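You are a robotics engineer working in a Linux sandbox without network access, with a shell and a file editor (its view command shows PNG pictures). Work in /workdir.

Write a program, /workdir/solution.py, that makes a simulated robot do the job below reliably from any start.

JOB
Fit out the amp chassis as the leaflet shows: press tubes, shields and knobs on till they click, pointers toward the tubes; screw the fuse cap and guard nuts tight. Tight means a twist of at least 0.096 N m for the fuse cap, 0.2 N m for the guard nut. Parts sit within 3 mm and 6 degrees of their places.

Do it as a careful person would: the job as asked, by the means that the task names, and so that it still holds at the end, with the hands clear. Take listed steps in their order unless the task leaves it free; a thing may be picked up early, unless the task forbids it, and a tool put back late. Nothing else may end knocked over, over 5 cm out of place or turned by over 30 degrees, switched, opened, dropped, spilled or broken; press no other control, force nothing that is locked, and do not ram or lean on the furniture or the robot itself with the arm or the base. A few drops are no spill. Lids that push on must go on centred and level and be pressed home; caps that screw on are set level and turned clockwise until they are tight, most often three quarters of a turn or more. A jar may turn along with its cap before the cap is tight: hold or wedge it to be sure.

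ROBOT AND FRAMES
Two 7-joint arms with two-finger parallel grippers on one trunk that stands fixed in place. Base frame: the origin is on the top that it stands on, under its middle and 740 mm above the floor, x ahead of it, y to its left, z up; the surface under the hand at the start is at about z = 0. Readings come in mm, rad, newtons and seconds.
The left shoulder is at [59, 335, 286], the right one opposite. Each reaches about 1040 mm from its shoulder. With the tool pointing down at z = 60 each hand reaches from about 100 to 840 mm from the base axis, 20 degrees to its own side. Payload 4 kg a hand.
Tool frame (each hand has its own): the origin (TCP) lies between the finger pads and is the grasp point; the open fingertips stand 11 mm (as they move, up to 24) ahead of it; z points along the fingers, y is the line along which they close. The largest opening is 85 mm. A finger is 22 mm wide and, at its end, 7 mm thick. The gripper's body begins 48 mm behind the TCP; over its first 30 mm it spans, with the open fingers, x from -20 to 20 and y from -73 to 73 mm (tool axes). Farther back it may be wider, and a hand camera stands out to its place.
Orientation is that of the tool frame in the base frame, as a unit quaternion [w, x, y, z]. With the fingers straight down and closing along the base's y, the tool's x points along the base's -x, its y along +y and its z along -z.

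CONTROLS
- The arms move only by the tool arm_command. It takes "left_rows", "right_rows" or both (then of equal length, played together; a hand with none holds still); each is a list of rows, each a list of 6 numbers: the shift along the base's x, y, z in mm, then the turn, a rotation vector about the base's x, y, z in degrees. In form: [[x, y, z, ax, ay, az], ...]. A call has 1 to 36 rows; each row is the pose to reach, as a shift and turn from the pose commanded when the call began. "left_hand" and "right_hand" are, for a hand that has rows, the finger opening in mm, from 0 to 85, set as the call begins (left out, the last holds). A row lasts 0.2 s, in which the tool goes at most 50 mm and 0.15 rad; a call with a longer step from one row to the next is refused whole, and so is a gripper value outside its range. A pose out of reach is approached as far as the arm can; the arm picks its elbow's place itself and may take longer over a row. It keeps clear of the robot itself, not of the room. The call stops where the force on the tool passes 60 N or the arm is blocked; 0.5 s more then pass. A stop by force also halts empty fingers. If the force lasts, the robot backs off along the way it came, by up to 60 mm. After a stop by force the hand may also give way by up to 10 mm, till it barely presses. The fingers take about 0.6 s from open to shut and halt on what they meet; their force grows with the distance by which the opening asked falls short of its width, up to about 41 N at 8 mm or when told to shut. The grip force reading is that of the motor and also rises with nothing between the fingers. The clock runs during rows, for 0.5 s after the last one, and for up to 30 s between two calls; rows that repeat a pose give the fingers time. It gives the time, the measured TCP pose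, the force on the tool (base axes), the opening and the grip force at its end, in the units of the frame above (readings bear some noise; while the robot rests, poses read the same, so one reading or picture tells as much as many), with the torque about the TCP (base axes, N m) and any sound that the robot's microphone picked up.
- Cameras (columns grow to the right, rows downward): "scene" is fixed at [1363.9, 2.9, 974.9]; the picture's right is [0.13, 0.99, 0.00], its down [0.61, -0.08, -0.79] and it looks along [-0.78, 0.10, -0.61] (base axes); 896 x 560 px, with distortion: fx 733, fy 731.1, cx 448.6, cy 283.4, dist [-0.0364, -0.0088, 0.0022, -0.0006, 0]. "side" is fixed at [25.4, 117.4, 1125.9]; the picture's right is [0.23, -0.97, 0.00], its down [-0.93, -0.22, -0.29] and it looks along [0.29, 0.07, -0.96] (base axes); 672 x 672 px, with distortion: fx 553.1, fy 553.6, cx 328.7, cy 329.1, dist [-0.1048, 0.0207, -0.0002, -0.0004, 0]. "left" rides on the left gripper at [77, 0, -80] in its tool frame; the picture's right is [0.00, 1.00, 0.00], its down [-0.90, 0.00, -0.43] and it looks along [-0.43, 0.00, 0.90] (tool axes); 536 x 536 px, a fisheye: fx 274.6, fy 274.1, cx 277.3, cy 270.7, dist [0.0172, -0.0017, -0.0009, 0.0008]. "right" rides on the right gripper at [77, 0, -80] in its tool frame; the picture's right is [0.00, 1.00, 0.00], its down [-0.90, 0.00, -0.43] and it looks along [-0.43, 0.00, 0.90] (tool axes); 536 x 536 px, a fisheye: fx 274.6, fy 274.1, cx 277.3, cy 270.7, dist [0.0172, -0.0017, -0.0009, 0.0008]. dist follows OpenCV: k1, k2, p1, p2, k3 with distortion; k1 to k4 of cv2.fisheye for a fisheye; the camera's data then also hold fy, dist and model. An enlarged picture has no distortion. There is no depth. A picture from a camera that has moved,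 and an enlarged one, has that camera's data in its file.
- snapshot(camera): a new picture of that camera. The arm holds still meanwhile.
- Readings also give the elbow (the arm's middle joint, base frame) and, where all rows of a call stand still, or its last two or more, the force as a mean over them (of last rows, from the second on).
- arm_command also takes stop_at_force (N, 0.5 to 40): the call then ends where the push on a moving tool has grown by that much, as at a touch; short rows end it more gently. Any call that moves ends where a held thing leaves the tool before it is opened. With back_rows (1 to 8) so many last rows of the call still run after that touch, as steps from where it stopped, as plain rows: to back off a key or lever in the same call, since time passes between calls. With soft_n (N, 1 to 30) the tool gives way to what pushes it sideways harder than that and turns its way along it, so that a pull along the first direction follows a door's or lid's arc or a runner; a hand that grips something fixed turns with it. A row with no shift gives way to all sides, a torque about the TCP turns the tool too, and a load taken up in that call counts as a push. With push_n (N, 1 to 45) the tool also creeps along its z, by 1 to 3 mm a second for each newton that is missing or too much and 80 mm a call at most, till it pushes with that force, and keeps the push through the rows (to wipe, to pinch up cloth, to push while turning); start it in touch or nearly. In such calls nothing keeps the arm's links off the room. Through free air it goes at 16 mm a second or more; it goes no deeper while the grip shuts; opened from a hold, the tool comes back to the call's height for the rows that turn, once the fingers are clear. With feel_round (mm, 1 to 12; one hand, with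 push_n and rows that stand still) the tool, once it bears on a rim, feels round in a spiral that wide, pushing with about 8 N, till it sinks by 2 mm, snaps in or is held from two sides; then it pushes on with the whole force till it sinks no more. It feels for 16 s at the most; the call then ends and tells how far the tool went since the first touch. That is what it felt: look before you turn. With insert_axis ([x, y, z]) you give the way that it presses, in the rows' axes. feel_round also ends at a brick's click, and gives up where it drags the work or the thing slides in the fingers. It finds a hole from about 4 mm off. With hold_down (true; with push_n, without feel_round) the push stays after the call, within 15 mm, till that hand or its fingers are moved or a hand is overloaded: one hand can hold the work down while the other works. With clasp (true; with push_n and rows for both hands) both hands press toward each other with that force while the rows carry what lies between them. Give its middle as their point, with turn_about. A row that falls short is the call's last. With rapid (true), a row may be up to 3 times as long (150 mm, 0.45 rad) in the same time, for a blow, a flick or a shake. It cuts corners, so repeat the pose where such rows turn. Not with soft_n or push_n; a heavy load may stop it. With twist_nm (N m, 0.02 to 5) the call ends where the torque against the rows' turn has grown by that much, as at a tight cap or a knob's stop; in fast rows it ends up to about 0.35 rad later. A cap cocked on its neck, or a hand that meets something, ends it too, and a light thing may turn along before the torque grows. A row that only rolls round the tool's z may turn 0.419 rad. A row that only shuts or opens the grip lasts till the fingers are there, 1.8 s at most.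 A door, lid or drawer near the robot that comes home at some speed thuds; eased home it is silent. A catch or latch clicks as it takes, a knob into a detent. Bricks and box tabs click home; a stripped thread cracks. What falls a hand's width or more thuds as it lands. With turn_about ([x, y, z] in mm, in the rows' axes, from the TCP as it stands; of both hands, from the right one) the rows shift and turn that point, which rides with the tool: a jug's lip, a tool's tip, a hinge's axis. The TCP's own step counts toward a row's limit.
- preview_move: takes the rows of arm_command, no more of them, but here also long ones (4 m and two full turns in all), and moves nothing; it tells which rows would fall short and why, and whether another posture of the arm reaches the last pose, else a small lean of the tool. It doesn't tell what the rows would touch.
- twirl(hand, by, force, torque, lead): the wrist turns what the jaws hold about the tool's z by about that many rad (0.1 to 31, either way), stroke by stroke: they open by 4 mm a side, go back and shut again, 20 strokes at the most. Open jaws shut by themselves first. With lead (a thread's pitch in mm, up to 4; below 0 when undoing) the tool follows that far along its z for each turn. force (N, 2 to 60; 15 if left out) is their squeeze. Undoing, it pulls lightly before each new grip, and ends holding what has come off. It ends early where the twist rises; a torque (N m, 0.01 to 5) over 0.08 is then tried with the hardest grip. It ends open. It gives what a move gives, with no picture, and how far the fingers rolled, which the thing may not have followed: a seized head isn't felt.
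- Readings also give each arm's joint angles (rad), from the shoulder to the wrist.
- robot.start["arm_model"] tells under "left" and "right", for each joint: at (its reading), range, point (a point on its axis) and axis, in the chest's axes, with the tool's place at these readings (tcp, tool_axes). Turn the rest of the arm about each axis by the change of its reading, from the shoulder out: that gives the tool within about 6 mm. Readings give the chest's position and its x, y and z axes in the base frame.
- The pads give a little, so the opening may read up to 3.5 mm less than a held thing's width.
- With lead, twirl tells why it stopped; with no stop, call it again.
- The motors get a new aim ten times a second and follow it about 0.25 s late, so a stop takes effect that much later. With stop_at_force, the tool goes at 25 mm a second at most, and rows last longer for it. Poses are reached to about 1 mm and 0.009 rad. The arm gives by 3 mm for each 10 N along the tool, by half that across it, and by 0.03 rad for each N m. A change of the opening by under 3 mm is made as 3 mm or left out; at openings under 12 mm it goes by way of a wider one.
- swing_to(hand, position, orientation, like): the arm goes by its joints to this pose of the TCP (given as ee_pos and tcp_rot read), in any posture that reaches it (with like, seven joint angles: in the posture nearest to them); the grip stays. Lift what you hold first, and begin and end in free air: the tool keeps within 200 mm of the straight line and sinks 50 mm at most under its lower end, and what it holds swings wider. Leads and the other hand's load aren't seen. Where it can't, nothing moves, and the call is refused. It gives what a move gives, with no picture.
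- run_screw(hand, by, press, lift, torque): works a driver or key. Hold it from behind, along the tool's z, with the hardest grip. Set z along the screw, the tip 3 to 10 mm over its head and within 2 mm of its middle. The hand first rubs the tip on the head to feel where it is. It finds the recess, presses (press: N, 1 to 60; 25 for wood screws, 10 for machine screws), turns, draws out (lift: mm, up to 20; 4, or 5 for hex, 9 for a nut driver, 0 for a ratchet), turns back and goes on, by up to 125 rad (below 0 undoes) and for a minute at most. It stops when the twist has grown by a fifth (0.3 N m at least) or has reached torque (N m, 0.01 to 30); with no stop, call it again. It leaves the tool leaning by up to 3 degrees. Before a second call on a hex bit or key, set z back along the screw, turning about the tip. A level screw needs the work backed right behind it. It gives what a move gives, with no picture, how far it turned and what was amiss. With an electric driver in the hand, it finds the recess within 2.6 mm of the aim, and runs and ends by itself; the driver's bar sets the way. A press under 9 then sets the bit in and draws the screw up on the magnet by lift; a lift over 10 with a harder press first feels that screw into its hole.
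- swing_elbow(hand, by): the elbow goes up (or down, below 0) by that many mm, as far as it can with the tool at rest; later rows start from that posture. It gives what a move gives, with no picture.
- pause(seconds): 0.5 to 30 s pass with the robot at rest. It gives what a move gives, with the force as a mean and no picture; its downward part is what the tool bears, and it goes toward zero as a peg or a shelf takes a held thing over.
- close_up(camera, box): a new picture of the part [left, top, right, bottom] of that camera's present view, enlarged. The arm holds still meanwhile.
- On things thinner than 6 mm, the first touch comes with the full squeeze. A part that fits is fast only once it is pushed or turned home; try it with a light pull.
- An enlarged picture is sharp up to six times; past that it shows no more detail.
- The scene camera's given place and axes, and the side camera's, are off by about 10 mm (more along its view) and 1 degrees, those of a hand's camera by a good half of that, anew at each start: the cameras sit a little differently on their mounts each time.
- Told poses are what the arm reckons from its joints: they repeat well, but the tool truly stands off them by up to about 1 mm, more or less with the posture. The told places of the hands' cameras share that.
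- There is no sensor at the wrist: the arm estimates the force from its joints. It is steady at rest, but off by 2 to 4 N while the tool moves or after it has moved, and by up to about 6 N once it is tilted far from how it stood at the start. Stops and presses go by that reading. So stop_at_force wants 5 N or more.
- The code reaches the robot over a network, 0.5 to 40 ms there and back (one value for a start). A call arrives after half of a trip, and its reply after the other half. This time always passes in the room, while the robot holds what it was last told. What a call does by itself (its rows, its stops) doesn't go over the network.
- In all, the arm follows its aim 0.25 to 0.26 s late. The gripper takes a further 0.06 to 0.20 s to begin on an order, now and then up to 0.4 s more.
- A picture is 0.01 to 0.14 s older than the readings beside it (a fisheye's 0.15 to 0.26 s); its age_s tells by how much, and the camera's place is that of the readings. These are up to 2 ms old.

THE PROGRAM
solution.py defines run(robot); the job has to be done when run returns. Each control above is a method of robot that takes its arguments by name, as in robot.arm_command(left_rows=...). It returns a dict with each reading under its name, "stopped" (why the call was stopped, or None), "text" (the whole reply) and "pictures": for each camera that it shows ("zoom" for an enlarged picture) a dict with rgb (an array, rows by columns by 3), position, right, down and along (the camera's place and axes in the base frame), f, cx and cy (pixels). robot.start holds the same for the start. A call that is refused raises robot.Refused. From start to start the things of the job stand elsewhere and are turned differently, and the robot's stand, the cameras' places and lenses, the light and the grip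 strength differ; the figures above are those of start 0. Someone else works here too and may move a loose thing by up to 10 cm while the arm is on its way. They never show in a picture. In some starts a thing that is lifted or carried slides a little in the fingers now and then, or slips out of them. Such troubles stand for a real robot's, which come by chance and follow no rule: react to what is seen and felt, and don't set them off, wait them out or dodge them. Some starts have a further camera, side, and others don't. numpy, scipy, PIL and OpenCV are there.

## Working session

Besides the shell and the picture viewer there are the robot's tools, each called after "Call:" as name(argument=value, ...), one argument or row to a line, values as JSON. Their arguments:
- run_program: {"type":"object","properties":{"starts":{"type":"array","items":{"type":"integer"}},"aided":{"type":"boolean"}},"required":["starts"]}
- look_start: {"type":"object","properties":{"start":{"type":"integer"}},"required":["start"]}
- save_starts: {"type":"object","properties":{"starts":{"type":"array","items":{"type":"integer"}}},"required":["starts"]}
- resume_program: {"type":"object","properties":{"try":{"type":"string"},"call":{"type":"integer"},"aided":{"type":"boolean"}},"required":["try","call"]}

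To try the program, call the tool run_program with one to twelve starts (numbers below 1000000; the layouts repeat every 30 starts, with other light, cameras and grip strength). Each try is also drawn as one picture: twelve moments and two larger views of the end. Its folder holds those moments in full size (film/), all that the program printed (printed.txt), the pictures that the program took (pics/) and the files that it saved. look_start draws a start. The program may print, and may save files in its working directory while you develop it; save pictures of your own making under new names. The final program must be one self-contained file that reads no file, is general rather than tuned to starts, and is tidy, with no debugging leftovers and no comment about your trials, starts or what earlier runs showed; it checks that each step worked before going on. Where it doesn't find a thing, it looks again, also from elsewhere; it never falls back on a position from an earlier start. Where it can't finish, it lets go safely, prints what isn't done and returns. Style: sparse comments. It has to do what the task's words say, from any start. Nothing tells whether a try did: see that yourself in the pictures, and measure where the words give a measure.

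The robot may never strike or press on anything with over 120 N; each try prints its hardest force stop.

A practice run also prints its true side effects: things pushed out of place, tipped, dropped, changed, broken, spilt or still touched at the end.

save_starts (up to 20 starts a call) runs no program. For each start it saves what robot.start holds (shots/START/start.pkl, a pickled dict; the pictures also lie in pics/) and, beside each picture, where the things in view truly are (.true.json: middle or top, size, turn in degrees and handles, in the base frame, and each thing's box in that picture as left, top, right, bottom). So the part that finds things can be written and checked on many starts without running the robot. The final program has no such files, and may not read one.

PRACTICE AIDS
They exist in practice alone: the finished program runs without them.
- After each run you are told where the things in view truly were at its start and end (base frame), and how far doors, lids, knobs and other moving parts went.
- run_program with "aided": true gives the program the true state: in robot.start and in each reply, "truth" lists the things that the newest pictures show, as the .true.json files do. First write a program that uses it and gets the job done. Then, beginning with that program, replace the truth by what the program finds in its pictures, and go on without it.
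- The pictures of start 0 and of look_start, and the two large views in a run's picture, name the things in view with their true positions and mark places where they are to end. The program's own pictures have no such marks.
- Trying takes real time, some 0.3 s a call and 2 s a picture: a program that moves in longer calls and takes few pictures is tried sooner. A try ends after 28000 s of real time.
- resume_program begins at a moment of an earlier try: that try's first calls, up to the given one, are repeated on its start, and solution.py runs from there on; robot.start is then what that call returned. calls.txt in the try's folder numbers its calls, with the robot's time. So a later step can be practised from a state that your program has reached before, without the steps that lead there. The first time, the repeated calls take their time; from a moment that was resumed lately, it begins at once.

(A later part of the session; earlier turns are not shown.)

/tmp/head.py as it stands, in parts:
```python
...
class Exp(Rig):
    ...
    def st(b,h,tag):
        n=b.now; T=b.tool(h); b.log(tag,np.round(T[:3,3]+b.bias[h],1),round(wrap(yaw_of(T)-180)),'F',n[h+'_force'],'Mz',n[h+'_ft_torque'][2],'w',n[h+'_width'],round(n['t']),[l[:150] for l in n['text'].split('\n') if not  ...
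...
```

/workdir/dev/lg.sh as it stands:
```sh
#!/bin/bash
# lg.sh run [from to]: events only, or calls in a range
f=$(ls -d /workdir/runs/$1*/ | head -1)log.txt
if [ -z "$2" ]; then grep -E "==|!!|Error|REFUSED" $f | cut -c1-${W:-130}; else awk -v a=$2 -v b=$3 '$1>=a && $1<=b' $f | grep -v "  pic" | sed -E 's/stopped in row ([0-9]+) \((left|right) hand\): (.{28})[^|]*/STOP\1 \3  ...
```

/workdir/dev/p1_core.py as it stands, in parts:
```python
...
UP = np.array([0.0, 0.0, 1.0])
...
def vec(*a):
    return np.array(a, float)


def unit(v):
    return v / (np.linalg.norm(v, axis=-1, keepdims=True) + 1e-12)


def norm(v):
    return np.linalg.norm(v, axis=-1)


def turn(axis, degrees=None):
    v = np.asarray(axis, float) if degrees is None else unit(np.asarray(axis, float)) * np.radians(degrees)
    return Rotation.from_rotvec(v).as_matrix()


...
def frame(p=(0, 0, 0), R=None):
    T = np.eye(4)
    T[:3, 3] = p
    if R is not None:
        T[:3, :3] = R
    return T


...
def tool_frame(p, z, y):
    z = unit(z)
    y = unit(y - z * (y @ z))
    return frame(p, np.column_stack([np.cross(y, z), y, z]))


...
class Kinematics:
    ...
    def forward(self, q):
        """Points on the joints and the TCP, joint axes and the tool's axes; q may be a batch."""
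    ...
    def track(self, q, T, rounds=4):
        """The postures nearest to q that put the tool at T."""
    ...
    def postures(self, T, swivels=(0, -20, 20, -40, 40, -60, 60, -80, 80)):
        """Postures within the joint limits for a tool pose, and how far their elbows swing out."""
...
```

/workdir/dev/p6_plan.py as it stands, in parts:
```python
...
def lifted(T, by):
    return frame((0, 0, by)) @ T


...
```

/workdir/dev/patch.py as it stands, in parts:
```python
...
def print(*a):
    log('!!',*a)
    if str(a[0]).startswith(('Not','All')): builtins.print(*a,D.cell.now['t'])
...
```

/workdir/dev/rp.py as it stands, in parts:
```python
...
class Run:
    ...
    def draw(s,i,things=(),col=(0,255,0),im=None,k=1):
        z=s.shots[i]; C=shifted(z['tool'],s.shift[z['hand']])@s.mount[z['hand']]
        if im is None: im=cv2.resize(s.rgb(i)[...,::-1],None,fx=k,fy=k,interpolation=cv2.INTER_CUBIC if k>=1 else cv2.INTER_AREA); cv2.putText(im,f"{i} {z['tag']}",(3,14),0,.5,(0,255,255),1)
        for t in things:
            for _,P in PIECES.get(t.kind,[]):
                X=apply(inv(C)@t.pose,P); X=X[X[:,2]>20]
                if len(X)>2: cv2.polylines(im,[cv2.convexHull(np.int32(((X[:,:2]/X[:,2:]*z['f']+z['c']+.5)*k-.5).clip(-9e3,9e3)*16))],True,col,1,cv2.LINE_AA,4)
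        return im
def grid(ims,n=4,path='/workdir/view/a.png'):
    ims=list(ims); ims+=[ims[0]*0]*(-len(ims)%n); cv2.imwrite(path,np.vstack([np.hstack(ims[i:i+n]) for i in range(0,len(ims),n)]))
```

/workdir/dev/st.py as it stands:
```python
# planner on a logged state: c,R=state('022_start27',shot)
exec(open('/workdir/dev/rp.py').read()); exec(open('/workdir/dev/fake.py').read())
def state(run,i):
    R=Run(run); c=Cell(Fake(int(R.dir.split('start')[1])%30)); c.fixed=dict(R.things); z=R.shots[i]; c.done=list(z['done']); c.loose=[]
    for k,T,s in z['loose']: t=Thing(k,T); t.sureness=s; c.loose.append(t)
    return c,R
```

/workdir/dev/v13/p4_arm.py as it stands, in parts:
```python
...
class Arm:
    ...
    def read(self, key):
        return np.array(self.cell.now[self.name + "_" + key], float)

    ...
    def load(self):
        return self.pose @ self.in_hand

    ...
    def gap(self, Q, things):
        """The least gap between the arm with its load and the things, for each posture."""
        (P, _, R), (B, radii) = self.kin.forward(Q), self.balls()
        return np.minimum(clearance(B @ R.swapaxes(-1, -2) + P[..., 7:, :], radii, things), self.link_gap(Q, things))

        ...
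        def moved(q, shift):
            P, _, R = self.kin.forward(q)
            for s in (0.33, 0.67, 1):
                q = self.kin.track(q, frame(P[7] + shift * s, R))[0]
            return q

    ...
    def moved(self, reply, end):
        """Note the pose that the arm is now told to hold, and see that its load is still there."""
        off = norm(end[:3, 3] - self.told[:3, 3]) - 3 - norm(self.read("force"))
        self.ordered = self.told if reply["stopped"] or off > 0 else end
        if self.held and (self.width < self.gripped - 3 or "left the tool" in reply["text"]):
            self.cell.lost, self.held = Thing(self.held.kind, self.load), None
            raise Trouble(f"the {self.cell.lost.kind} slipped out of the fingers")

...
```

```bash
cd /workdir; W=230 dev/lg.sh 025_start606 1045 1146 | grep -v "swing.*\(look\|make_way\)" | cut -c1-230 | head -70
```

```text
1045 2444 == closer knob [ 348.4 -437. 22.4] -> [ 346.4 -441.1 18.6] t0.0 err[-0.6 -0.1 -0.4] dt0.0 dyaw-0.1 s0.58
1045 2444 == pick right slant0 w11 open25 tilt0 cost2.4 hold [ 0. 0. 39.]
1046 2446 r pick grip [ 358.6 -439.3 134.2] d [ 0.1 -0.1 0.2] F [1.2 1.7 1. ] Mz-0.07 w24.8 
1047 2452 swing r install pick [ 348.6 -440.2 106.8] d [-0.3 -0.6 -0.3] F [0.8 1.9 0.6] Mz-0.27 w24.8 
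1049 2452 r install pick [ 349.4 -440.3 91.6] d [ 0.2 -0.6 -0.5] F [1.3 1.3 0.2] Mz-0.15 w24.8 
1050 2456 r install pick [ 349.4 -440.1 46.9] d [ 0.2 -0.4 -0.2] F [1.2 3.3 0.9] Mz-0.15 w24.8 
1051 2457 r pick grip [ 349.2 -440.2 46.7] d [-0. -0.5 -0.4] F [0.6 2.3 1.6] Mz-0.27 w12.6 
1052 2460 r install pick [ 348.7 -440.3 117.3] d [-0.5 -0.6 0.2] F [0.3 3.2 0.4] Mz-0.32 w12.6 | [ 346.3 -441.7 89.2] t0.0 err[-0.7 0.3 0.2] dt0.0 dyaw0.1 
1053 2464 swing r insert bring [ 347.8 -440.6 418.3] d [-0.2 -0.1 0.1] F [0.4 2. 1.2] Mz-0.16 w12.6 | [ 345.4 -442. 390.2] t0.1 err[0.4 1. 0.2] dt-1.9 dyaw0.1 
1054 2466 swing r insert bring [ 386.3 -349.5 386.8] d [ 138.2 -319.6 202.2] F [-1.4 2.9 1. ] Mz-0.26 w0.0 heard: thud stopped (right hand): the held thing left the tool; the commanded pose is now the measured one | [ 384.7 -351.9
1054 2466 !! the knob slipped out of the fingers
1062 2482 == install knob (-78, 50)
1062 2482 == check [325.8 -79.8]
1070 2499 == checked [325.8 -79.8]
1079 2518 == closer knob [ 370. -342.2 18.2] -> [ 371.5 -338.7 20.3] t159.5 err[0.5 2.3 1.3] dt-20.5 dyaw1.9 s0.32
1079 2518 == relocate knob
1079 2518 == relocated False
1079 2518 == push knob ('right', array([ 357.8, -370.1, 39.9]), array([14.4, 33. , -0. ]), np.False_)
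1080 2529 swing r make_room push [ 357.6 -370.2 99.5] d [-0.2 -0.2 -0.4] F [1.3 1.9 2. ] Mz-0.33 w0.0 cpu4
1081 2530 r make_room push [ 357.7 -370.2 84.8] d [-0.1 -0.2 -0.1] F [1.5 2.2 1.3] Mz-0.12 w0.0 
1082 2533 r make_room push [ 357.6 -370. 39.7] d [-0.2 0. -0.2] F [1.1 2. 0.9] Mz-0.17 w0.0 
1083 2535 r make_room push [ 370.5 -341.5 39.2] d [-1.7 -4.5 -0.7] F [-3.2 -6.6 1.1] Mz-0.13 w0.0 
1084 2537 r make_room push [ 371.6 -338.8 99.9] d [ 0.2 0.1 -0. ] F [0.6 1.9 0. ] Mz-0.40 w0.0 
1084 2537 == install knob (-78, 50)
1084 2537 == check [325.8 -79.8]
1096 2566 == checked [325.8 -79.8]
1105 2586 == closer knob [ 225.7 -156.8 69.3] -> [ 227.8 -157.5 71. ] t3.4 s0.42
1105 2586 == pick left slant0 w23 open37 tilt3 cost2.7 hold [ 0. 0. 26.7]
1109 2600 l pick grip [132.1 687.1 402.6] d [-0. -0.3 -0.3] F [-2.9 -0.2 -0.1] Mz-0.04 w36.6 
1110 2605 swing l install pick [504.8 352.4 307. ] d [ 0.2 -0.2 0.1] F [-1.9 0.7 -0.1] Mz-0.06 w36.6 
1111 2610 swing l install pick [ 225.5 -153.2 207. ] d [-0.3 -0.4 -0.1] F [-1.8 0.2 -0.5] Mz0.01 w36.6 
1112 2611 swing l install pick [ 225.5 -152.9 146.3] d [-0.3 -0.1 -0.8] F [-0.8 0.6 1. ] Mz-0.02 w36.6 
1114 2612 l install pick [ 225.5 -153.8 132.2] d [ 0. -0.1 0.1] F [-0.4 0.7 0.9] Mz0.04 w36.6 
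1115 2615 l install pick [ 224.9 -156.4 87.1] d [-0. -0.1 -0.1] F [-3.9 0.3 0.5] Mz0.01 w36.6 
1116 2616 l pick grip [ 225. -155.7 86.7] d [ 0.1 0.6 -0.5] F [-3.5 1.9 1.7] Mz0.05 w23.3 
1117 2620 l install pick [ 224.9 -156.6 157.9] d [-0. -0.3 0.7] F [-2.2 -1. -0.9] Mz-0.21 w23.3 heard: pop | [ 227.6 -157.7 142.2] t3.4 
1118 2622 swing l insert bring [247.9 -30.1 112.3] d [ 0.1 -0.2 0.1] F [-2.9 -2.3 1. ] Mz-0.02 w23.3 | [250.9 -30. 96.6] t0.1 
1120 2624 l insert sink [247.8 -29.4 98.6] d [-0. 0.5 15.9] F [-2.7 -0.2 0.7] Mz-0.03 w23.3 STOP10 the force on the tool change | [250.7 -29.3 82.9] t0.1 
1121 2625 l insert sink [248. -29.8 98.3] d [ 0.2 0.1 15.6] F [-3.1 0.2 1.2] Mz-0.06 w23.3 STOP2 the force on the tool change | [250.9 -29.7 82.6] t0.1 
1122 2633 l install insert [248.1 -33. 92. ] d [ 0.1 -3.2 -6.3] F [-2.5 -0.4 1.3] Mz0.00 w22.9 STOP3 it sank and bears again, or | [251. -33. 76.3] t0.3 
1122 2633 TEXT ["left joints allow a turn about the tool's z of: [2.094, -4.887]", 'the left tool went since the first touch: [0.1, -3.1, -6.3]', 'STOP3 it sank and bears again, or 
1123 2634 l insert sink [248.2 -33.3 91.3] d [ 0.1 -0.3 8.6] F [-3. 0. 0.7] Mz0.07 w22.9 STOP4 the force on the tool change | [251.1 -33.3 75.6] t0.3 
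1124 2636 l insert sink [248.7 -33.5 90. ] d [ 0.6 -0.5 7.3] F [-1.6 0.9 1.1] Mz-0.01 w22.9 STOP4 the force on the tool change | [251.6 -33.5 74.3] t0.2 
1125 2637 l install press [248.6 -33.6 90.2] d [-0.1 -0.1 2.4] F [-1.1 1.8 5. ] Mz-0.02 w22.9 | [251.5 -33.6 74.5] t0.2 
1126 2638 l install press [248.6 -33.6 90.1] d [-0.1 -0.1 4.5] F [-1.5 2.8 9.1] Mz-0.03 w22.9 | [251.5 -33.6 74.4] t0.3 
1127 2638 l install press [249.5 -34.1 87.6] d [ 0.8 -0.6 4.2] F [0.1 1. 7.9] Mz0.01 w22.9 | [252.4 -34.2 71.9] t0.2 
1128 2639 l install press [249.7 -34.2 87.2] d [ 1. -0.7 6. ] F [ 0. 2.6 10.7] Mz-0.01 w22.9 | [252.6 -34.3 71.5] t0.1 
1129 2640 l install press [249.7 -34.2 87.2] d [ 1. -0.7 8.2] F [-0.8 4.3 17.6] Mz-0.01 w22.9 | [252.7 -34.3 71.5] t0.2 
1130 2641 l install press [249.7 -34.2 87.1] d [ 1. -0.7 10.3] F [-1.4 5.2 21.9] Mz0.01 w22.9 | [252.7 -34.3 71.4] t0.2 
1131 2642 l install press [249.6 -34.1 86.9] d [ 0.9 -0.6 12.3] F [-1.8 6.4 26.2] Mz0.03 w22.6 | [252.6 -34.2 71.2] t0.2 
1132 2643 l install press [249.8 -34.1 86.3] d [ 1.1 -0.6 13.9] F [-2.4 7.4 30.4] Mz0.06 w22.6 | [252.8 -34.2 70.6] t0.3 
1133 2644 l install press [249.2 -33.8 87.1] d [ 0.5 -0.3 0.8] F [0.5 0.6 2.2] Mz-0.02 w22.6 | [252.1 -33.8 71.4] t0.0 
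1133 2644 == release lean0 tilt0
1134 2645 l let_go grip [247.8 -32.8 87.3] d [-0.9 0.7 1. ] F [-2.9 1.1 0.2] Mz0.05 w31.4 
1135 2647 l let_go let_go [248.2 -33.1 146.8] d [-0.7 0.5 0.5] F [-2.3 0.1 0.2] Mz0.00 w31.4 
1136 2647 == top knob
1137 2649 l come_over grip [248.2 -33.2 146.5] d [-0.7 0.4 0.2] F [-2.3 0.1 0.3] Mz0.00 w0.0 
1138 2650 swing l press_on_top come_over [247.2 -30. 130.4] d [-0.6 -0.1 -0.3] F [-1.9 -1.3 1.2] Mz0.12 w0.0 
1139 2653 l press_on_top sink [247.9 -29.7 101.7] d [0.1 0.2 0. ] F [-1.9 -1.2 -1. ] Mz-0.10 w0.0 
1140 2654 l press_on_top press [248.3 -30. 99.4] d [ 0.5 -0.1 -0.1] F [-0.5 -1.8 -0.6] Mz-0.06 w0.0 
1141 2655 l press_on_top press [248.2 -30. 97.4] d [ 0.4 -0.1 0.1] F [-0.2 -2. -0.3] Mz0.03 w0.0 
1142 2656 l press_on_top press [248. -29.6 94.9] d [ 0.2 0.3 -0.2] F [-1.7 -1.3 -0.6] Mz0.00 w0.0 
1143 2657 l press_on_top press [248. -29.9 94.2] d [0.2 0. 1.3] F [-2.9 -0.3 3.1] Mz-0.11 w0.0 
1144 2658 l press_on_top press [248. -29.8 94.2] d [0.2 0.1 0. ] F [-2.5 -1.1 0.4] Mz-0.10 w0.0 
1145 2659 l install press_on_top [247.8 -29.1 154.6] d [0. 0.8 0.4] F [-1.8 -0.6 -1.2] Mz-0.02 w0.0 
1145 2659 !! the knob does not click
1145 2659 == install knob (-78, 50)
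1145 2659 == check [325.8 -79.8]
```

```bash
cd /workdir; cat > dev/moved.py <<'E'
# when did fixtures / the chassis move in truth: moved.py RUNGLOB
import sys,glob,pickle,numpy as np
for d in sorted(glob.glob('/workdir/runs/'+sys.argv[1])):
    S=pickle.load(open(d+'/shots.pkl','rb'))['shots']; last=None; prev=None; out=[]
    for z in S:
        for t in z['truth']:
            if t['name']=='amp chassis':
                v=np.r_[t['centre'][:2],t['yaw']]
                if last is not None and np.abs(v-last).max()>=1.5: out.append(f"calls {prev}..{z['call']} {v-last}")
                if last is None or np.abs(v-last).max()>=1.5: last=v
                prev=z['call']
    if out: print(d.split('/')[-1],out)
E
python3 dev/moved.py '02[0-5]*'; W=200 dev/lg.sh 025_start606 1000 1045 | grep -v "pic " | cut -c1-200
```

```text
020_start202 ['calls 339..344 [2. 0. 0.]']
023_start300 ['calls 662..681 [-3.  6. -1.]']
025_start606 ['calls 1079..1088 [-16.  -4.  -5.]']
1000 2357 l install press [247.7 -95.3 98.7] d [-0.1 -0.2 4.3] F [-4.7 2.1 10.2] Mz0.15 w12.6 | [250.6 -95.3 70.2] t0.1 
1001 2358 l install press [247.7 -95.3 98.6] d [-0.1 -0.2 6.4] F [-5.2 3.4 14.2] Mz0.14 w12.6 | [250.6 -95.3 70.1] t0.1 
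1002 2359 l install press [247.7 -95.3 98.5] d [-0.1 -0.2 8.5] F [-6. 5.4 20.4] Mz0.14 w12.6 | [250.6 -95.3 70. ] t0.1 
1003 2360 l install press [247.7 -95.3 98.5] d [-0.1 -0.2 10.7] F [-6.5 6.4 24.3] Mz0.15 w12.6 | [250.6 -95.3 70. ] t0.1 
1004 2361 l install press [247.5 -95. 97.3] d [-0.3 0.1 11.7] F [-7.1 7.5 26.9] Mz0.04 w12.6 heard: snap | [250.4 -95. 68.8] t0.1 
1005 2362 l install press [247.5 -94.9 97.3] d [-0.3 0.2 0. ] F [-5.9 -0.1 2.8] Mz0.05 w12.6 | [250.3 -94.9 68.8] t0.2 
1005 2362 == release lean0 tilt0
1006 2363 l let_go grip [248. -94.9 97.3] d [0.2 0.2 0. ] F [-4. -0.7 2.2] Mz0.00 w21.8 
1007 2365 l let_go let_go [248.3 -95.2 157.3] d [0.3 0. 0. ] F [-1.8 -0.2 -0.7] Mz-0.13 w21.8 
1009 2367 swing l look make_way [246.7 -95.3 286.9] d [-0.5 -0.3 0.3] F [-0.5 -0.5 -0.9] Mz-0.06 w21.8 
1010 2373 swing l look make_way [474.1 371.1 339.9] d [-0.6 0.1 -0.1] F [-1.2 -0.5 0.6] Mz-0.10 w21.8 
1011 2379 swing l look make_way [132.1 687.1 402.7] d [-0. -0.3 -0.2] F [-2.2 -0.2 -0.4] Mz0.09 w21.8 
1012 2382 swing r check_pointer look [ 384. -387.3 333.6] d [-0.1 0.5 -0.4] F [ 1.3 1.9 -0.3] Mz-0.32 w0.0 
1013 2384 swing r check_pointer look [ 254.2 -115. 178.8] d [-0. -0.3 -0.3] F [0.2 1.9 1.9] Mz-0.44 w0.0 
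1015 2390 swing r check_pointer look [258. -92.9 180.5] d [ 0.1 -0.1 -0. ] F [1.3 2.6 1.4] Mz-0.13 w0.0 
1017 2393 swing r check_pointer look [ 252.9 -104.5 179.9] d [-0.1 -0.6 -0.6] F [0.1 2.3 0.3] Mz-0.27 w0.0 
1018 2393 == install knob (-78, 50)
1019 2396 swing r inspect look [ 200.9 -386.6 164.2] d [-0.5 -0.3 -0.6] F [1.5 3.4 2.8] Mz-0.06 w0.0 
1021 2399 swing r inspect look [ 212.5 -333.6 164.2] d [-0.2 -0.4 -0.6] F [0. 1.8 1.4] Mz-0.17 w0.0 
1023 2407 swing r inspect look [ 217.2 -392. 110.7] d [0.3 0.1 0. ] F [-0.1 2.6 -0.2] Mz-0.21 w0.0 
1024 2407 == closer knob [ 183.2 -354.7 10.6] -> [ 180.6 -355.3 10.6] t0.0 err[ 0.6 0.7 -0.4] dt0.0 dyaw0.1 s0.62
1024 2407 == relocate knob
1024 2407 == pick right slant52 w32 open46 tilt52 cost7.8 hold [-13.4 3. 27. ]
1025 2411 r pick grip [ 217.3 -392. 110.7] d [0.4 0.1 0. ] F [-0.2 2.6 -0.2] Mz-0.22 w46.2 
1026 2413 swing r relocate pick [ 186.5 -415.5 64.1] d [-0.5 -0.2 -0.1] F [0.9 0.9 2.8] Mz-0.19 w46.2 
1028 2414 r relocate pick [ 185.5 -403.7 54.9] d [-0.4 0.2 -0.1] F [-0.8 2.3 2.2] Mz-0.29 w46.2 
1029 2417 r relocate pick [ 182.3 -368.3 27.7] d [0.1 0.4 0.4] F [0.1 1.5 2.9] Mz-0.35 w46.2 
1030 2418 r pick grip [ 182.2 -368.2 26.5] d [ 0. 0.5 -0.8] F [-0.9 0.8 3.7] Mz-0.43 w31.8 
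1031 2422 r relocate pick [ 181.8 -368.8 97.7] d [-0.4 -0.1 0.4] F [-0.1 1.6 2.9] Mz-0.43 w31.8 | [ 180.6 -356.3 81.8] t0.1 err[ 0.6 -0.3 -0.2] dt0.1 dyaw-0.2 
1032 2424 swing r put_down bring [ 348.9 -443.8 131. ] d [ 0.1 -0.1 -0.6] F [-0.1 2.5 0.7] Mz-0.24 w31.8 | [ 345.8 -438.3 111.7] t20.2 err[ 0.8 -0.3 0.7] dt0.2 dyaw0.1 
1033 2425 swing r put_down bring [ 348.8 -444.2 71.5] d [ 0. -0.5 -0.1] F [0.4 2. 0. ] Mz-0.13 w31.8 | [ 345.7 -438.7 52.2] t20.2 err[0.7 0.3 0.2] dt0.2 dyaw-0.0 
1035 2430 r put_down sink [ 348.7 -443.8 41.6] d [-0.1 -0.1 8. ] F [0.6 3.3 3.4] Mz0.09 w31.8 STOP18 the force on the tool change | [ 345.6 -438.3 22.3] t20.2 err[ 0.6 -0.3 0.3] dt0.2 dyaw-0.0 
1036 2431 r put_down sink [ 348.9 -444.1 41.6] d [ 0.1 -0.4 8. ] F [0.8 3. 3.5] Mz0.09 w31.8 STOP3 the force on the tool change | [ 345.8 -438.5 22.4] t20.0 err[0.8 0.5 0.4] dt-0.0 dyaw-0.1 
1036 2431 == release lean20 tilt32
1037 2432 r let_go grip [ 349. -444.1 41.5] d [ 0.1 0. -0.1] F [0.6 3.2 3.1] Mz0.08 w40.7 
1038 2434 r let_go let_go [ 364.3 -472.1 93. ] d [-0.3 -0.4 0.5] F [-0.5 0.4 2.6] Mz-0.35 w40.7 
1039 2434 == relocated True
1039 2434 == install knob (-78, 50)
1040 2435 swing r inspect look [ 382.1 -474.7 122.1] d [ 0.1 -0.2 -0.3] F [0.9 3.1 0.3] Mz-0.21 w40.7 
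1042 2440 swing r inspect look [ 353. -428.1 133.9] d [-0.5 -0. 0. ] F [0.8 2.4 1.1] Mz-0.24 w40.7 
1044 2444 swing r inspect look [ 358.7 -439.2 134. ] d [0.1 0. 0.1] F [1.1 1.8 1. ] Mz-0.07 w40.7 
1045 2444 == closer knob [ 348.4 -437. 22.4] -> [ 346.4 -441.1 18.6] t0.0 err[-0.6 -0.1 -0.4] dt0.0 dyaw-0.1 s0.58
1045 2444 == pick right slant0 w11 open25 tilt0 cost2.4 hold [ 0. 0. 39.]
```

```bash
cd /workdir; W=200 dev/lg.sh 025_start606 1076 1092 | cut -c1-200; python3 - <<'E'
import pickle,numpy as np
np.set_printoptions(precision=2,suppress=True)
S=pickle.load(open('/workdir/runs/025_start606/shots.pkl','rb'))['shots']
for i,z in enumerate(S):
    if 1070<z['call']<1100: print(i,z['call'],z['hand'],[(t['name'][:7],t['centre'],t['yaw']) for t in z['truth'] if t['name'] in('amp chassis','pointer knob')],[a[2] for a in z['arms']][1])
E
```

```text
1076 2514 swing r inspect look [ 375.2 -333.6 129.8] d [-0.1 -0.4 -0. ] F [-1.1 2.2 2.1] Mz-0.07 w0.0 
1078 2518 swing r inspect look [ 363.1 -334.7 129.4] d [-0. -0.2 -0.4] F [1.6 3.5 1.4] Mz-0.45 w0.0 
1079 2518 == closer knob [ 370. -342.2 18.2] -> [ 371.5 -338.7 20.3] t159.5 err[0.5 2.3 1.3] dt-20.5 dyaw1.9 s0.32
1079 2518 == relocate knob
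1079 2518 == relocated False
1079 2518 == push knob ('right', array([ 357.8, -370.1, 39.9]), array([14.4, 33. , -0. ]), np.False_)
1080 2529 swing r make_room push [ 357.6 -370.2 99.5] d [-0.2 -0.2 -0.4] F [1.3 1.9 2. ] Mz-0.33 w0.0 cpu4
1081 2530 r make_room push [ 357.7 -370.2 84.8] d [-0.1 -0.2 -0.1] F [1.5 2.2 1.3] Mz-0.12 w0.0 
1082 2533 r make_room push [ 357.6 -370. 39.7] d [-0.2 0. -0.2] F [1.1 2. 0.9] Mz-0.17 w0.0 
1083 2535 r make_room push [ 370.5 -341.5 39.2] d [-1.7 -4.5 -0.7] F [-3.2 -6.6 1.1] Mz-0.13 w0.0 
1084 2537 r make_room push [ 371.6 -338.8 99.9] d [ 0.2 0.1 -0. ] F [0.6 1.9 0. ] Mz-0.40 w0.0 
1084 2537 == install knob (-78, 50)
1084 2537 == check [325.8 -79.8]
1085 2539 swing r inspect look [ 371.1 -339.6 160.6] d [0.3 0.1 0. ] F [-0.4 1. -0.6] Mz-0.39 w0.0 
1086 2544 swing r inspect look [251.1 -66.2 283. ] d [-0.5 -0. -0.3] F [-1.2 1.7 2. ] Mz-0.44 w0.0 
1087 2546 swing r inspect look [251.8 -66.2 223.3] d [ 0.2 -0. 0. ] F [0.8 2.2 0.4] Mz-0.20 w0.0 
1089 2550 swing r inspect look [214.1 -45.3 222.6] d [-0.4 -0.6 -0.7] F [1.2 1.3 1.1] Mz-0.21 w0.0 
1091 2556 swing r inspect look [250.4 -37.1 226.8] d [ 0.3 -0.2 -0.5] F [0.4 3.4 1.9] Mz-0.21 w0.0 
222 1073 right [('amp cha', [325.0, -80.0, 66.0], -90.0), ('pointer', [371.0, -341.0, 19.0], 152.0)] [ 0.07  0.31  0.04  2.17  0.04  0.68 -1.95]
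223 1075 right [('amp cha', [325.0, -80.0, 66.0], -90.0), ('pointer', [371.0, -341.0, 19.0], 152.0)] [ 0.01  0.45 -0.    1.96  0.06  0.98  0.16]
224 1077 right [('amp cha', [325.0, -80.0, 66.0], -90.0), ('pointer', [371.0, -341.0, 19.0], 152.0)] [ 0.14  0.39 -0.04  2.07  0.27  0.86  0.68]
225 1079 right [('amp cha', [325.0, -80.0, 66.0], -90.0), ('pointer', [371.0, -341.0, 19.0], 152.0)] [ 0.15  0.22 -0.05  2.36  0.49  0.48  1.68]
226 1088 right [('amp cha', [309.0, -84.0, 66.0], -95.0), ('pointer', [376.0, -313.0, 14.0], 133.0)] [ 2.17  0.2   1.64  2.17  2.62 -0.94  1.43]
227 1090 right [('amp cha', [309.0, -84.0, 66.0], -95.0), ('pointer', [376.0, -313.0, 14.0], 133.0)] [ 2.58  0.51  1.86  2.19  2.62 -0.93 -0.03]
228 1092 right [('amp cha', [309.0, -84.0, 66.0], -95.0), ('pointer', [376.0, -313.0, 14.0], 133.0)] [ 2.05  0.52  1.56  1.97  2.55 -1.23 -1.52]
229 1096 right [('amp cha', [309.0, -84.0, 66.0], -95.0), ('pointer', [376.0, -313.0, 14.0], 133.0)] [ 0.83  0.39  0.01  1.68 -0.15  1.28 -0.55]
230 1098 right [('amp cha', [309.0, -84.0, 66.0], -95.0), ('pointer', [376.0, -313.0, 14.0], 133.0)] [ 0.68  0.2   0.04  2.13 -0.13  1.04 -0.35]
```

```bash
cd /workdir/dev; cat > /tmp/a4.py <<'E'
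exec(open('/workdir/dev/st.py').read())
np.set_printoptions(precision=2)
c,R=state('025_start606',225); arm=c.arms[1]; arm.cell.now['right_width']=0
T0,w,q0=R.shots[225]['arms'][1]; T2,w,q2=R.shots[226]['arms'][1]
q1=arm.kin.track(q2,lifted(T2,60))[0]; print(q0,q1,q2); print(T2)
way=unit(vec(14.4,33,0))
for yaw in (0,90,180,270):
    T=tool_frame(vec(357.6,-370.2,99.5),-UP,turn(UP,yaw)@way); Q=arm.kin.postures(T)[0]
    q=min(Q,key=lambda q:norm(q-q0)[()] if 0 else np.abs(q-q0)[:6].sum()); qa=q
    for p in ((371.6,-338.8,99.9),(371,-339.6,160.6)): q=arm.kin.track(q,frame(p,T[:3,:3]))[0]
    P=np.linspace(q,q1,21); g=arm.gap(P,[c.chassis]); print(yaw,qa,'gap0',arm.gap(np.linspace(q0,qa,21),[c.chassis]).min(),'gap',g.min(),g.argmin(),arm.kin.forward(P)[0][[0,2,4,6,8,12,16],7].round().tolist())
E
python3 /tmp/a4.py; cat > /tmp/a5.py <<'E'
exec(open('/workdir/dev/st.py').read())
c,R=state('025_start606',225)
grid([R.draw(i,[c.chassis],k=.6) for i in (219,220,225,226,227,228,229,230)],4)
E
python3 /tmp/a5.py
```

```text
[ 0.15  0.22 -0.05  2.36  0.49  0.48  1.68] [ 2.66  0.15  2.1   2.03  2.75 -1.11  1.28] [ 2.17  0.2   1.64  2.17  2.62 -0.94  1.43]
[[  0.1   -0.99  -0.03 251.78]
 [ -0.97  -0.1    0.24 -66.23]
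 [ -0.24   0.    -0.97 223.26]
 [  0.     0.     0.     1.  ]]
0 [-0.13  0.35  0.    2.27 -0.    0.52  2.86] gap0 25.0 gap 25.0 0 [[371.0, -340.0, 161.0], [445.0, -368.0, 180.0], [520.0, -354.0, 221.0], [577.0, -296.0, 271.0], [600.0, -210.0, 316.0], [531.0, -34.0, 354.0], [375.0, 26.0, 323.0]]
90 [-0.13  0.35  0.    2.27 -0.    0.52 -1.85] gap0 25.0 gap 25.0 0 [[371.0, -340.0, 161.0], [445.0, -368.0, 180.0], [520.0, -354.0, 221.0], [577.0, -296.0, 271.0], [601.0, -210.0, 316.0], [531.0, -34.0, 354.0], [375.0, 26.0, 323.0]]
180 [-0.13  0.35  0.    2.27 -0.    0.52 -0.28] gap0 25.0 gap 25.0 0 [[371.0, -340.0, 161.0], [445.0, -368.0, 180.0], [520.0, -354.0, 221.0], [577.0, -296.0, 271.0], [600.0, -210.0, 316.0], [531.0, -34.0, 354.0], [375.0, 26.0, 323.0]]
270 [-0.13  0.35  0.    2.27 -0.    0.52  1.29] gap0 25.0 gap 25.0 0 [[371.0, -340.0, 161.0], [445.0, -368.0, 180.0], [520.0, -353.0, 221.0], [577.0, -296.0, 271.0], [600.0, -210.0, 316.0], [531.0, -34.0, 354.0], [375.0, 26.0, 323.0]]
```

View /workdir/view/a.png

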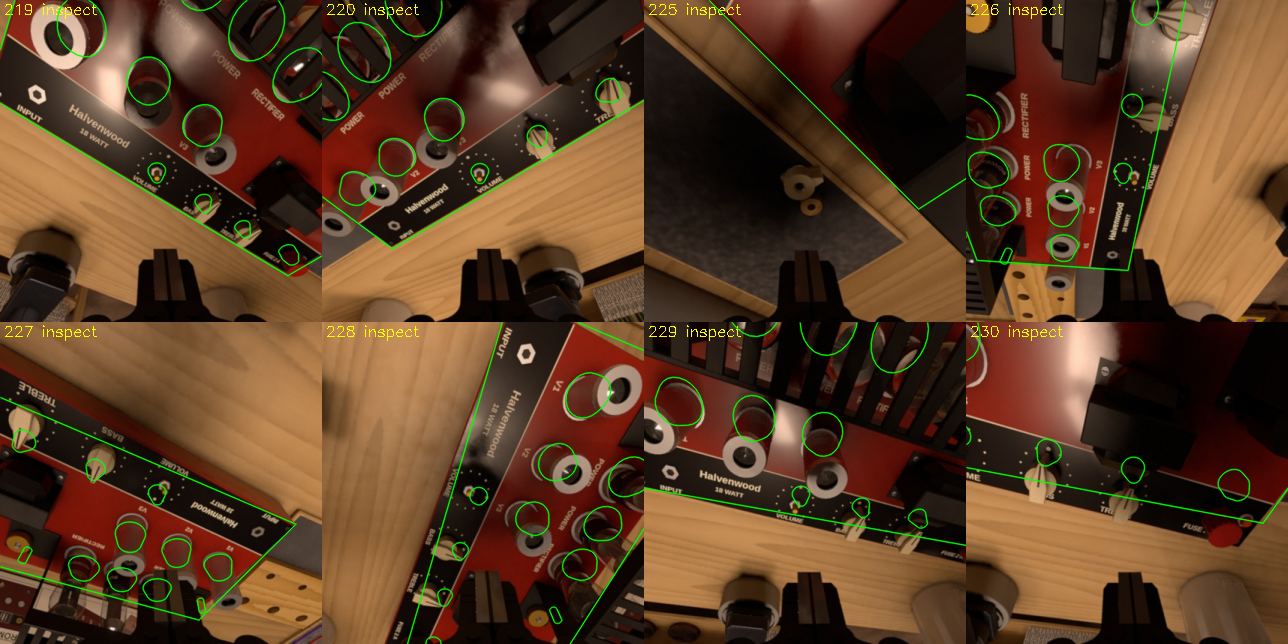

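```bash
cd /workdir; cp solution.py /tmp/sol_dev.py; cat > solution.py <<'E'
def run(robot):
    s=robot.start
    print(s['t'],s['right_joint angles'],s['right_ee_pos'],s['right_tcp_rot'],s['text'][:600])
    r=robot.snapshot(camera='scene')
    print([(t['centre'],t['yaw']) for t in r['truth'] if t['name']=='amp chassis'])
E
```

```text
(no output)
```

Call:
resume_program(
  try="025_start606",
  call=1085,
  aided=true,
)

```text
start 606: the program ran to its end; ended at 2535 s after 1 calls; force stops 1, the hardest at 60 N; side effects: amp knob0 on the floor; picture: runs/026_start606/film.png
truly, at the start (base frame, mm): amp chassis middle [325.0, -80.0, 66.0], turned -90.0 degrees; tube guard middle [365.0, -482.0, 66.0], turned 0.0 degrees; fuse middle [395.0, -355.0, 24.0], turned -90.0 degrees; rectifier tube middle [460.0, 191.0, 17.0], turned -16.0 degrees; power tube middle [461.0, 251.0, 20.0], turned -48.0 degrees; power tube middle [478.0, 310.0, 16.0], turned 90.0 degrees; guard nut middle [491.0, -330.0, 15.0], turned -59.0 degrees; guard nut middle [505.0, -426.0, 15.0], turned 13.0 degrees; preamp tube middle [333.0, 378.0, 10.0], turned 86.0 degrees; preamp tube middle [323.0, 143.0, 10.0], turned -83.0 degrees; preamp tube middle [494.0, 370.0, 10.0], turned -76.0 degrees; tube shield middle [227.0, 348.0, 24.0], turned -96.0 degrees; tube shield middle [75.0, 205.0, 16.0], turned -159.0 degrees; tube shield middle [190.0, 206.0, 16.0], turned 62.0 degrees; fuse cap middle [398.0, -391.0, 20.0], turned -3.0 degrees; pointer knob middle [180.0, -356.0, 11.0], turned 96.0 degrees
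truly, at the end (base frame, mm): amp chassis middle [325.0, -80.0, 66.0], turned -90.0 degrees; tube guard middle [384.0, -18.0, 112.0], turned 90.0 degrees; rectifier tube middle [383.0, -70.0, 107.0], turned -87.0 degrees; power tube middle [383.0, 34.0, 102.0], turned 30.0 degrees; power tube middle [383.0, -18.0, 102.0], turned -23.0 degrees; guard nut middle [383.0, 104.0, 63.0], turned -34.0 degrees; guard nut middle [383.0, -140.0, 63.0], turned 36.0 degrees; preamp tube middle [309.0, 25.0, 85.0], turned -75.0 degrees; preamp tube middle [309.0, 85.0, 85.0], turned -2.0 degrees; preamp tube middle [309.0, -35.0, 85.0], turned 176.0 degrees; tube shield middle [309.0, -35.0, 86.0], turned 172.0 degrees; tube shield middle [309.0, 85.0, 86.0], turned 59.0 degrees; tube shield middle [309.0, 25.0, 86.0], turned 177.0 degrees; fuse cap middle [253.0, -240.0, 80.0], turned -3.0 degrees; pointer knob middle [-468.0, -482.0, -727.0], turned 163.0 degrees; pointer knob middle [250.0, -95.0, 69.0], turned -90.0 degrees
2535.0 [0.693, 0.284, 0.902, 2.171, 2.829, -0.82, 1.567] [370.0, -340.3, 162.1] [0.0, -0.548, 0.837, 0.003] t: 2535.0
left_ee_pos: [130.8, 686.8, 402.4]
left_tcp_rot: [0.001, -0.706, 0.708, -0.002]
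left_force: [-2.3, -1.0, -0.5]
left_ft_torque: [0.48, -0.34, 0.06]
left_width: 21.8
left_gripper_force: 0.1
left_joint angles: [-2.19, 0.241, -1.058, 1.401, 0.208, 1.62, 2.73]
left_elbow: [-1.9, 403.0, 696.1]
right_ee_pos: [370.0, -340.3, 162.1]
right_tcp_rot: [0.0, -0.548, 0.837, 0.003]
right_force: [0.1, 4.2, 1.8]
right_ft_torque: [-0.99, 0.02, -0.38]
right_width: 0.0
right_gripper_force: 40.7
right_joint angles: [0.693, 0.284, 0.902, 2.171, 2.829, -0.82, 1.567]
right_elbow: [160.0, -258.0, 688.1]
chest
[([325.0, -80.0, 66.0], -90.0)]
```

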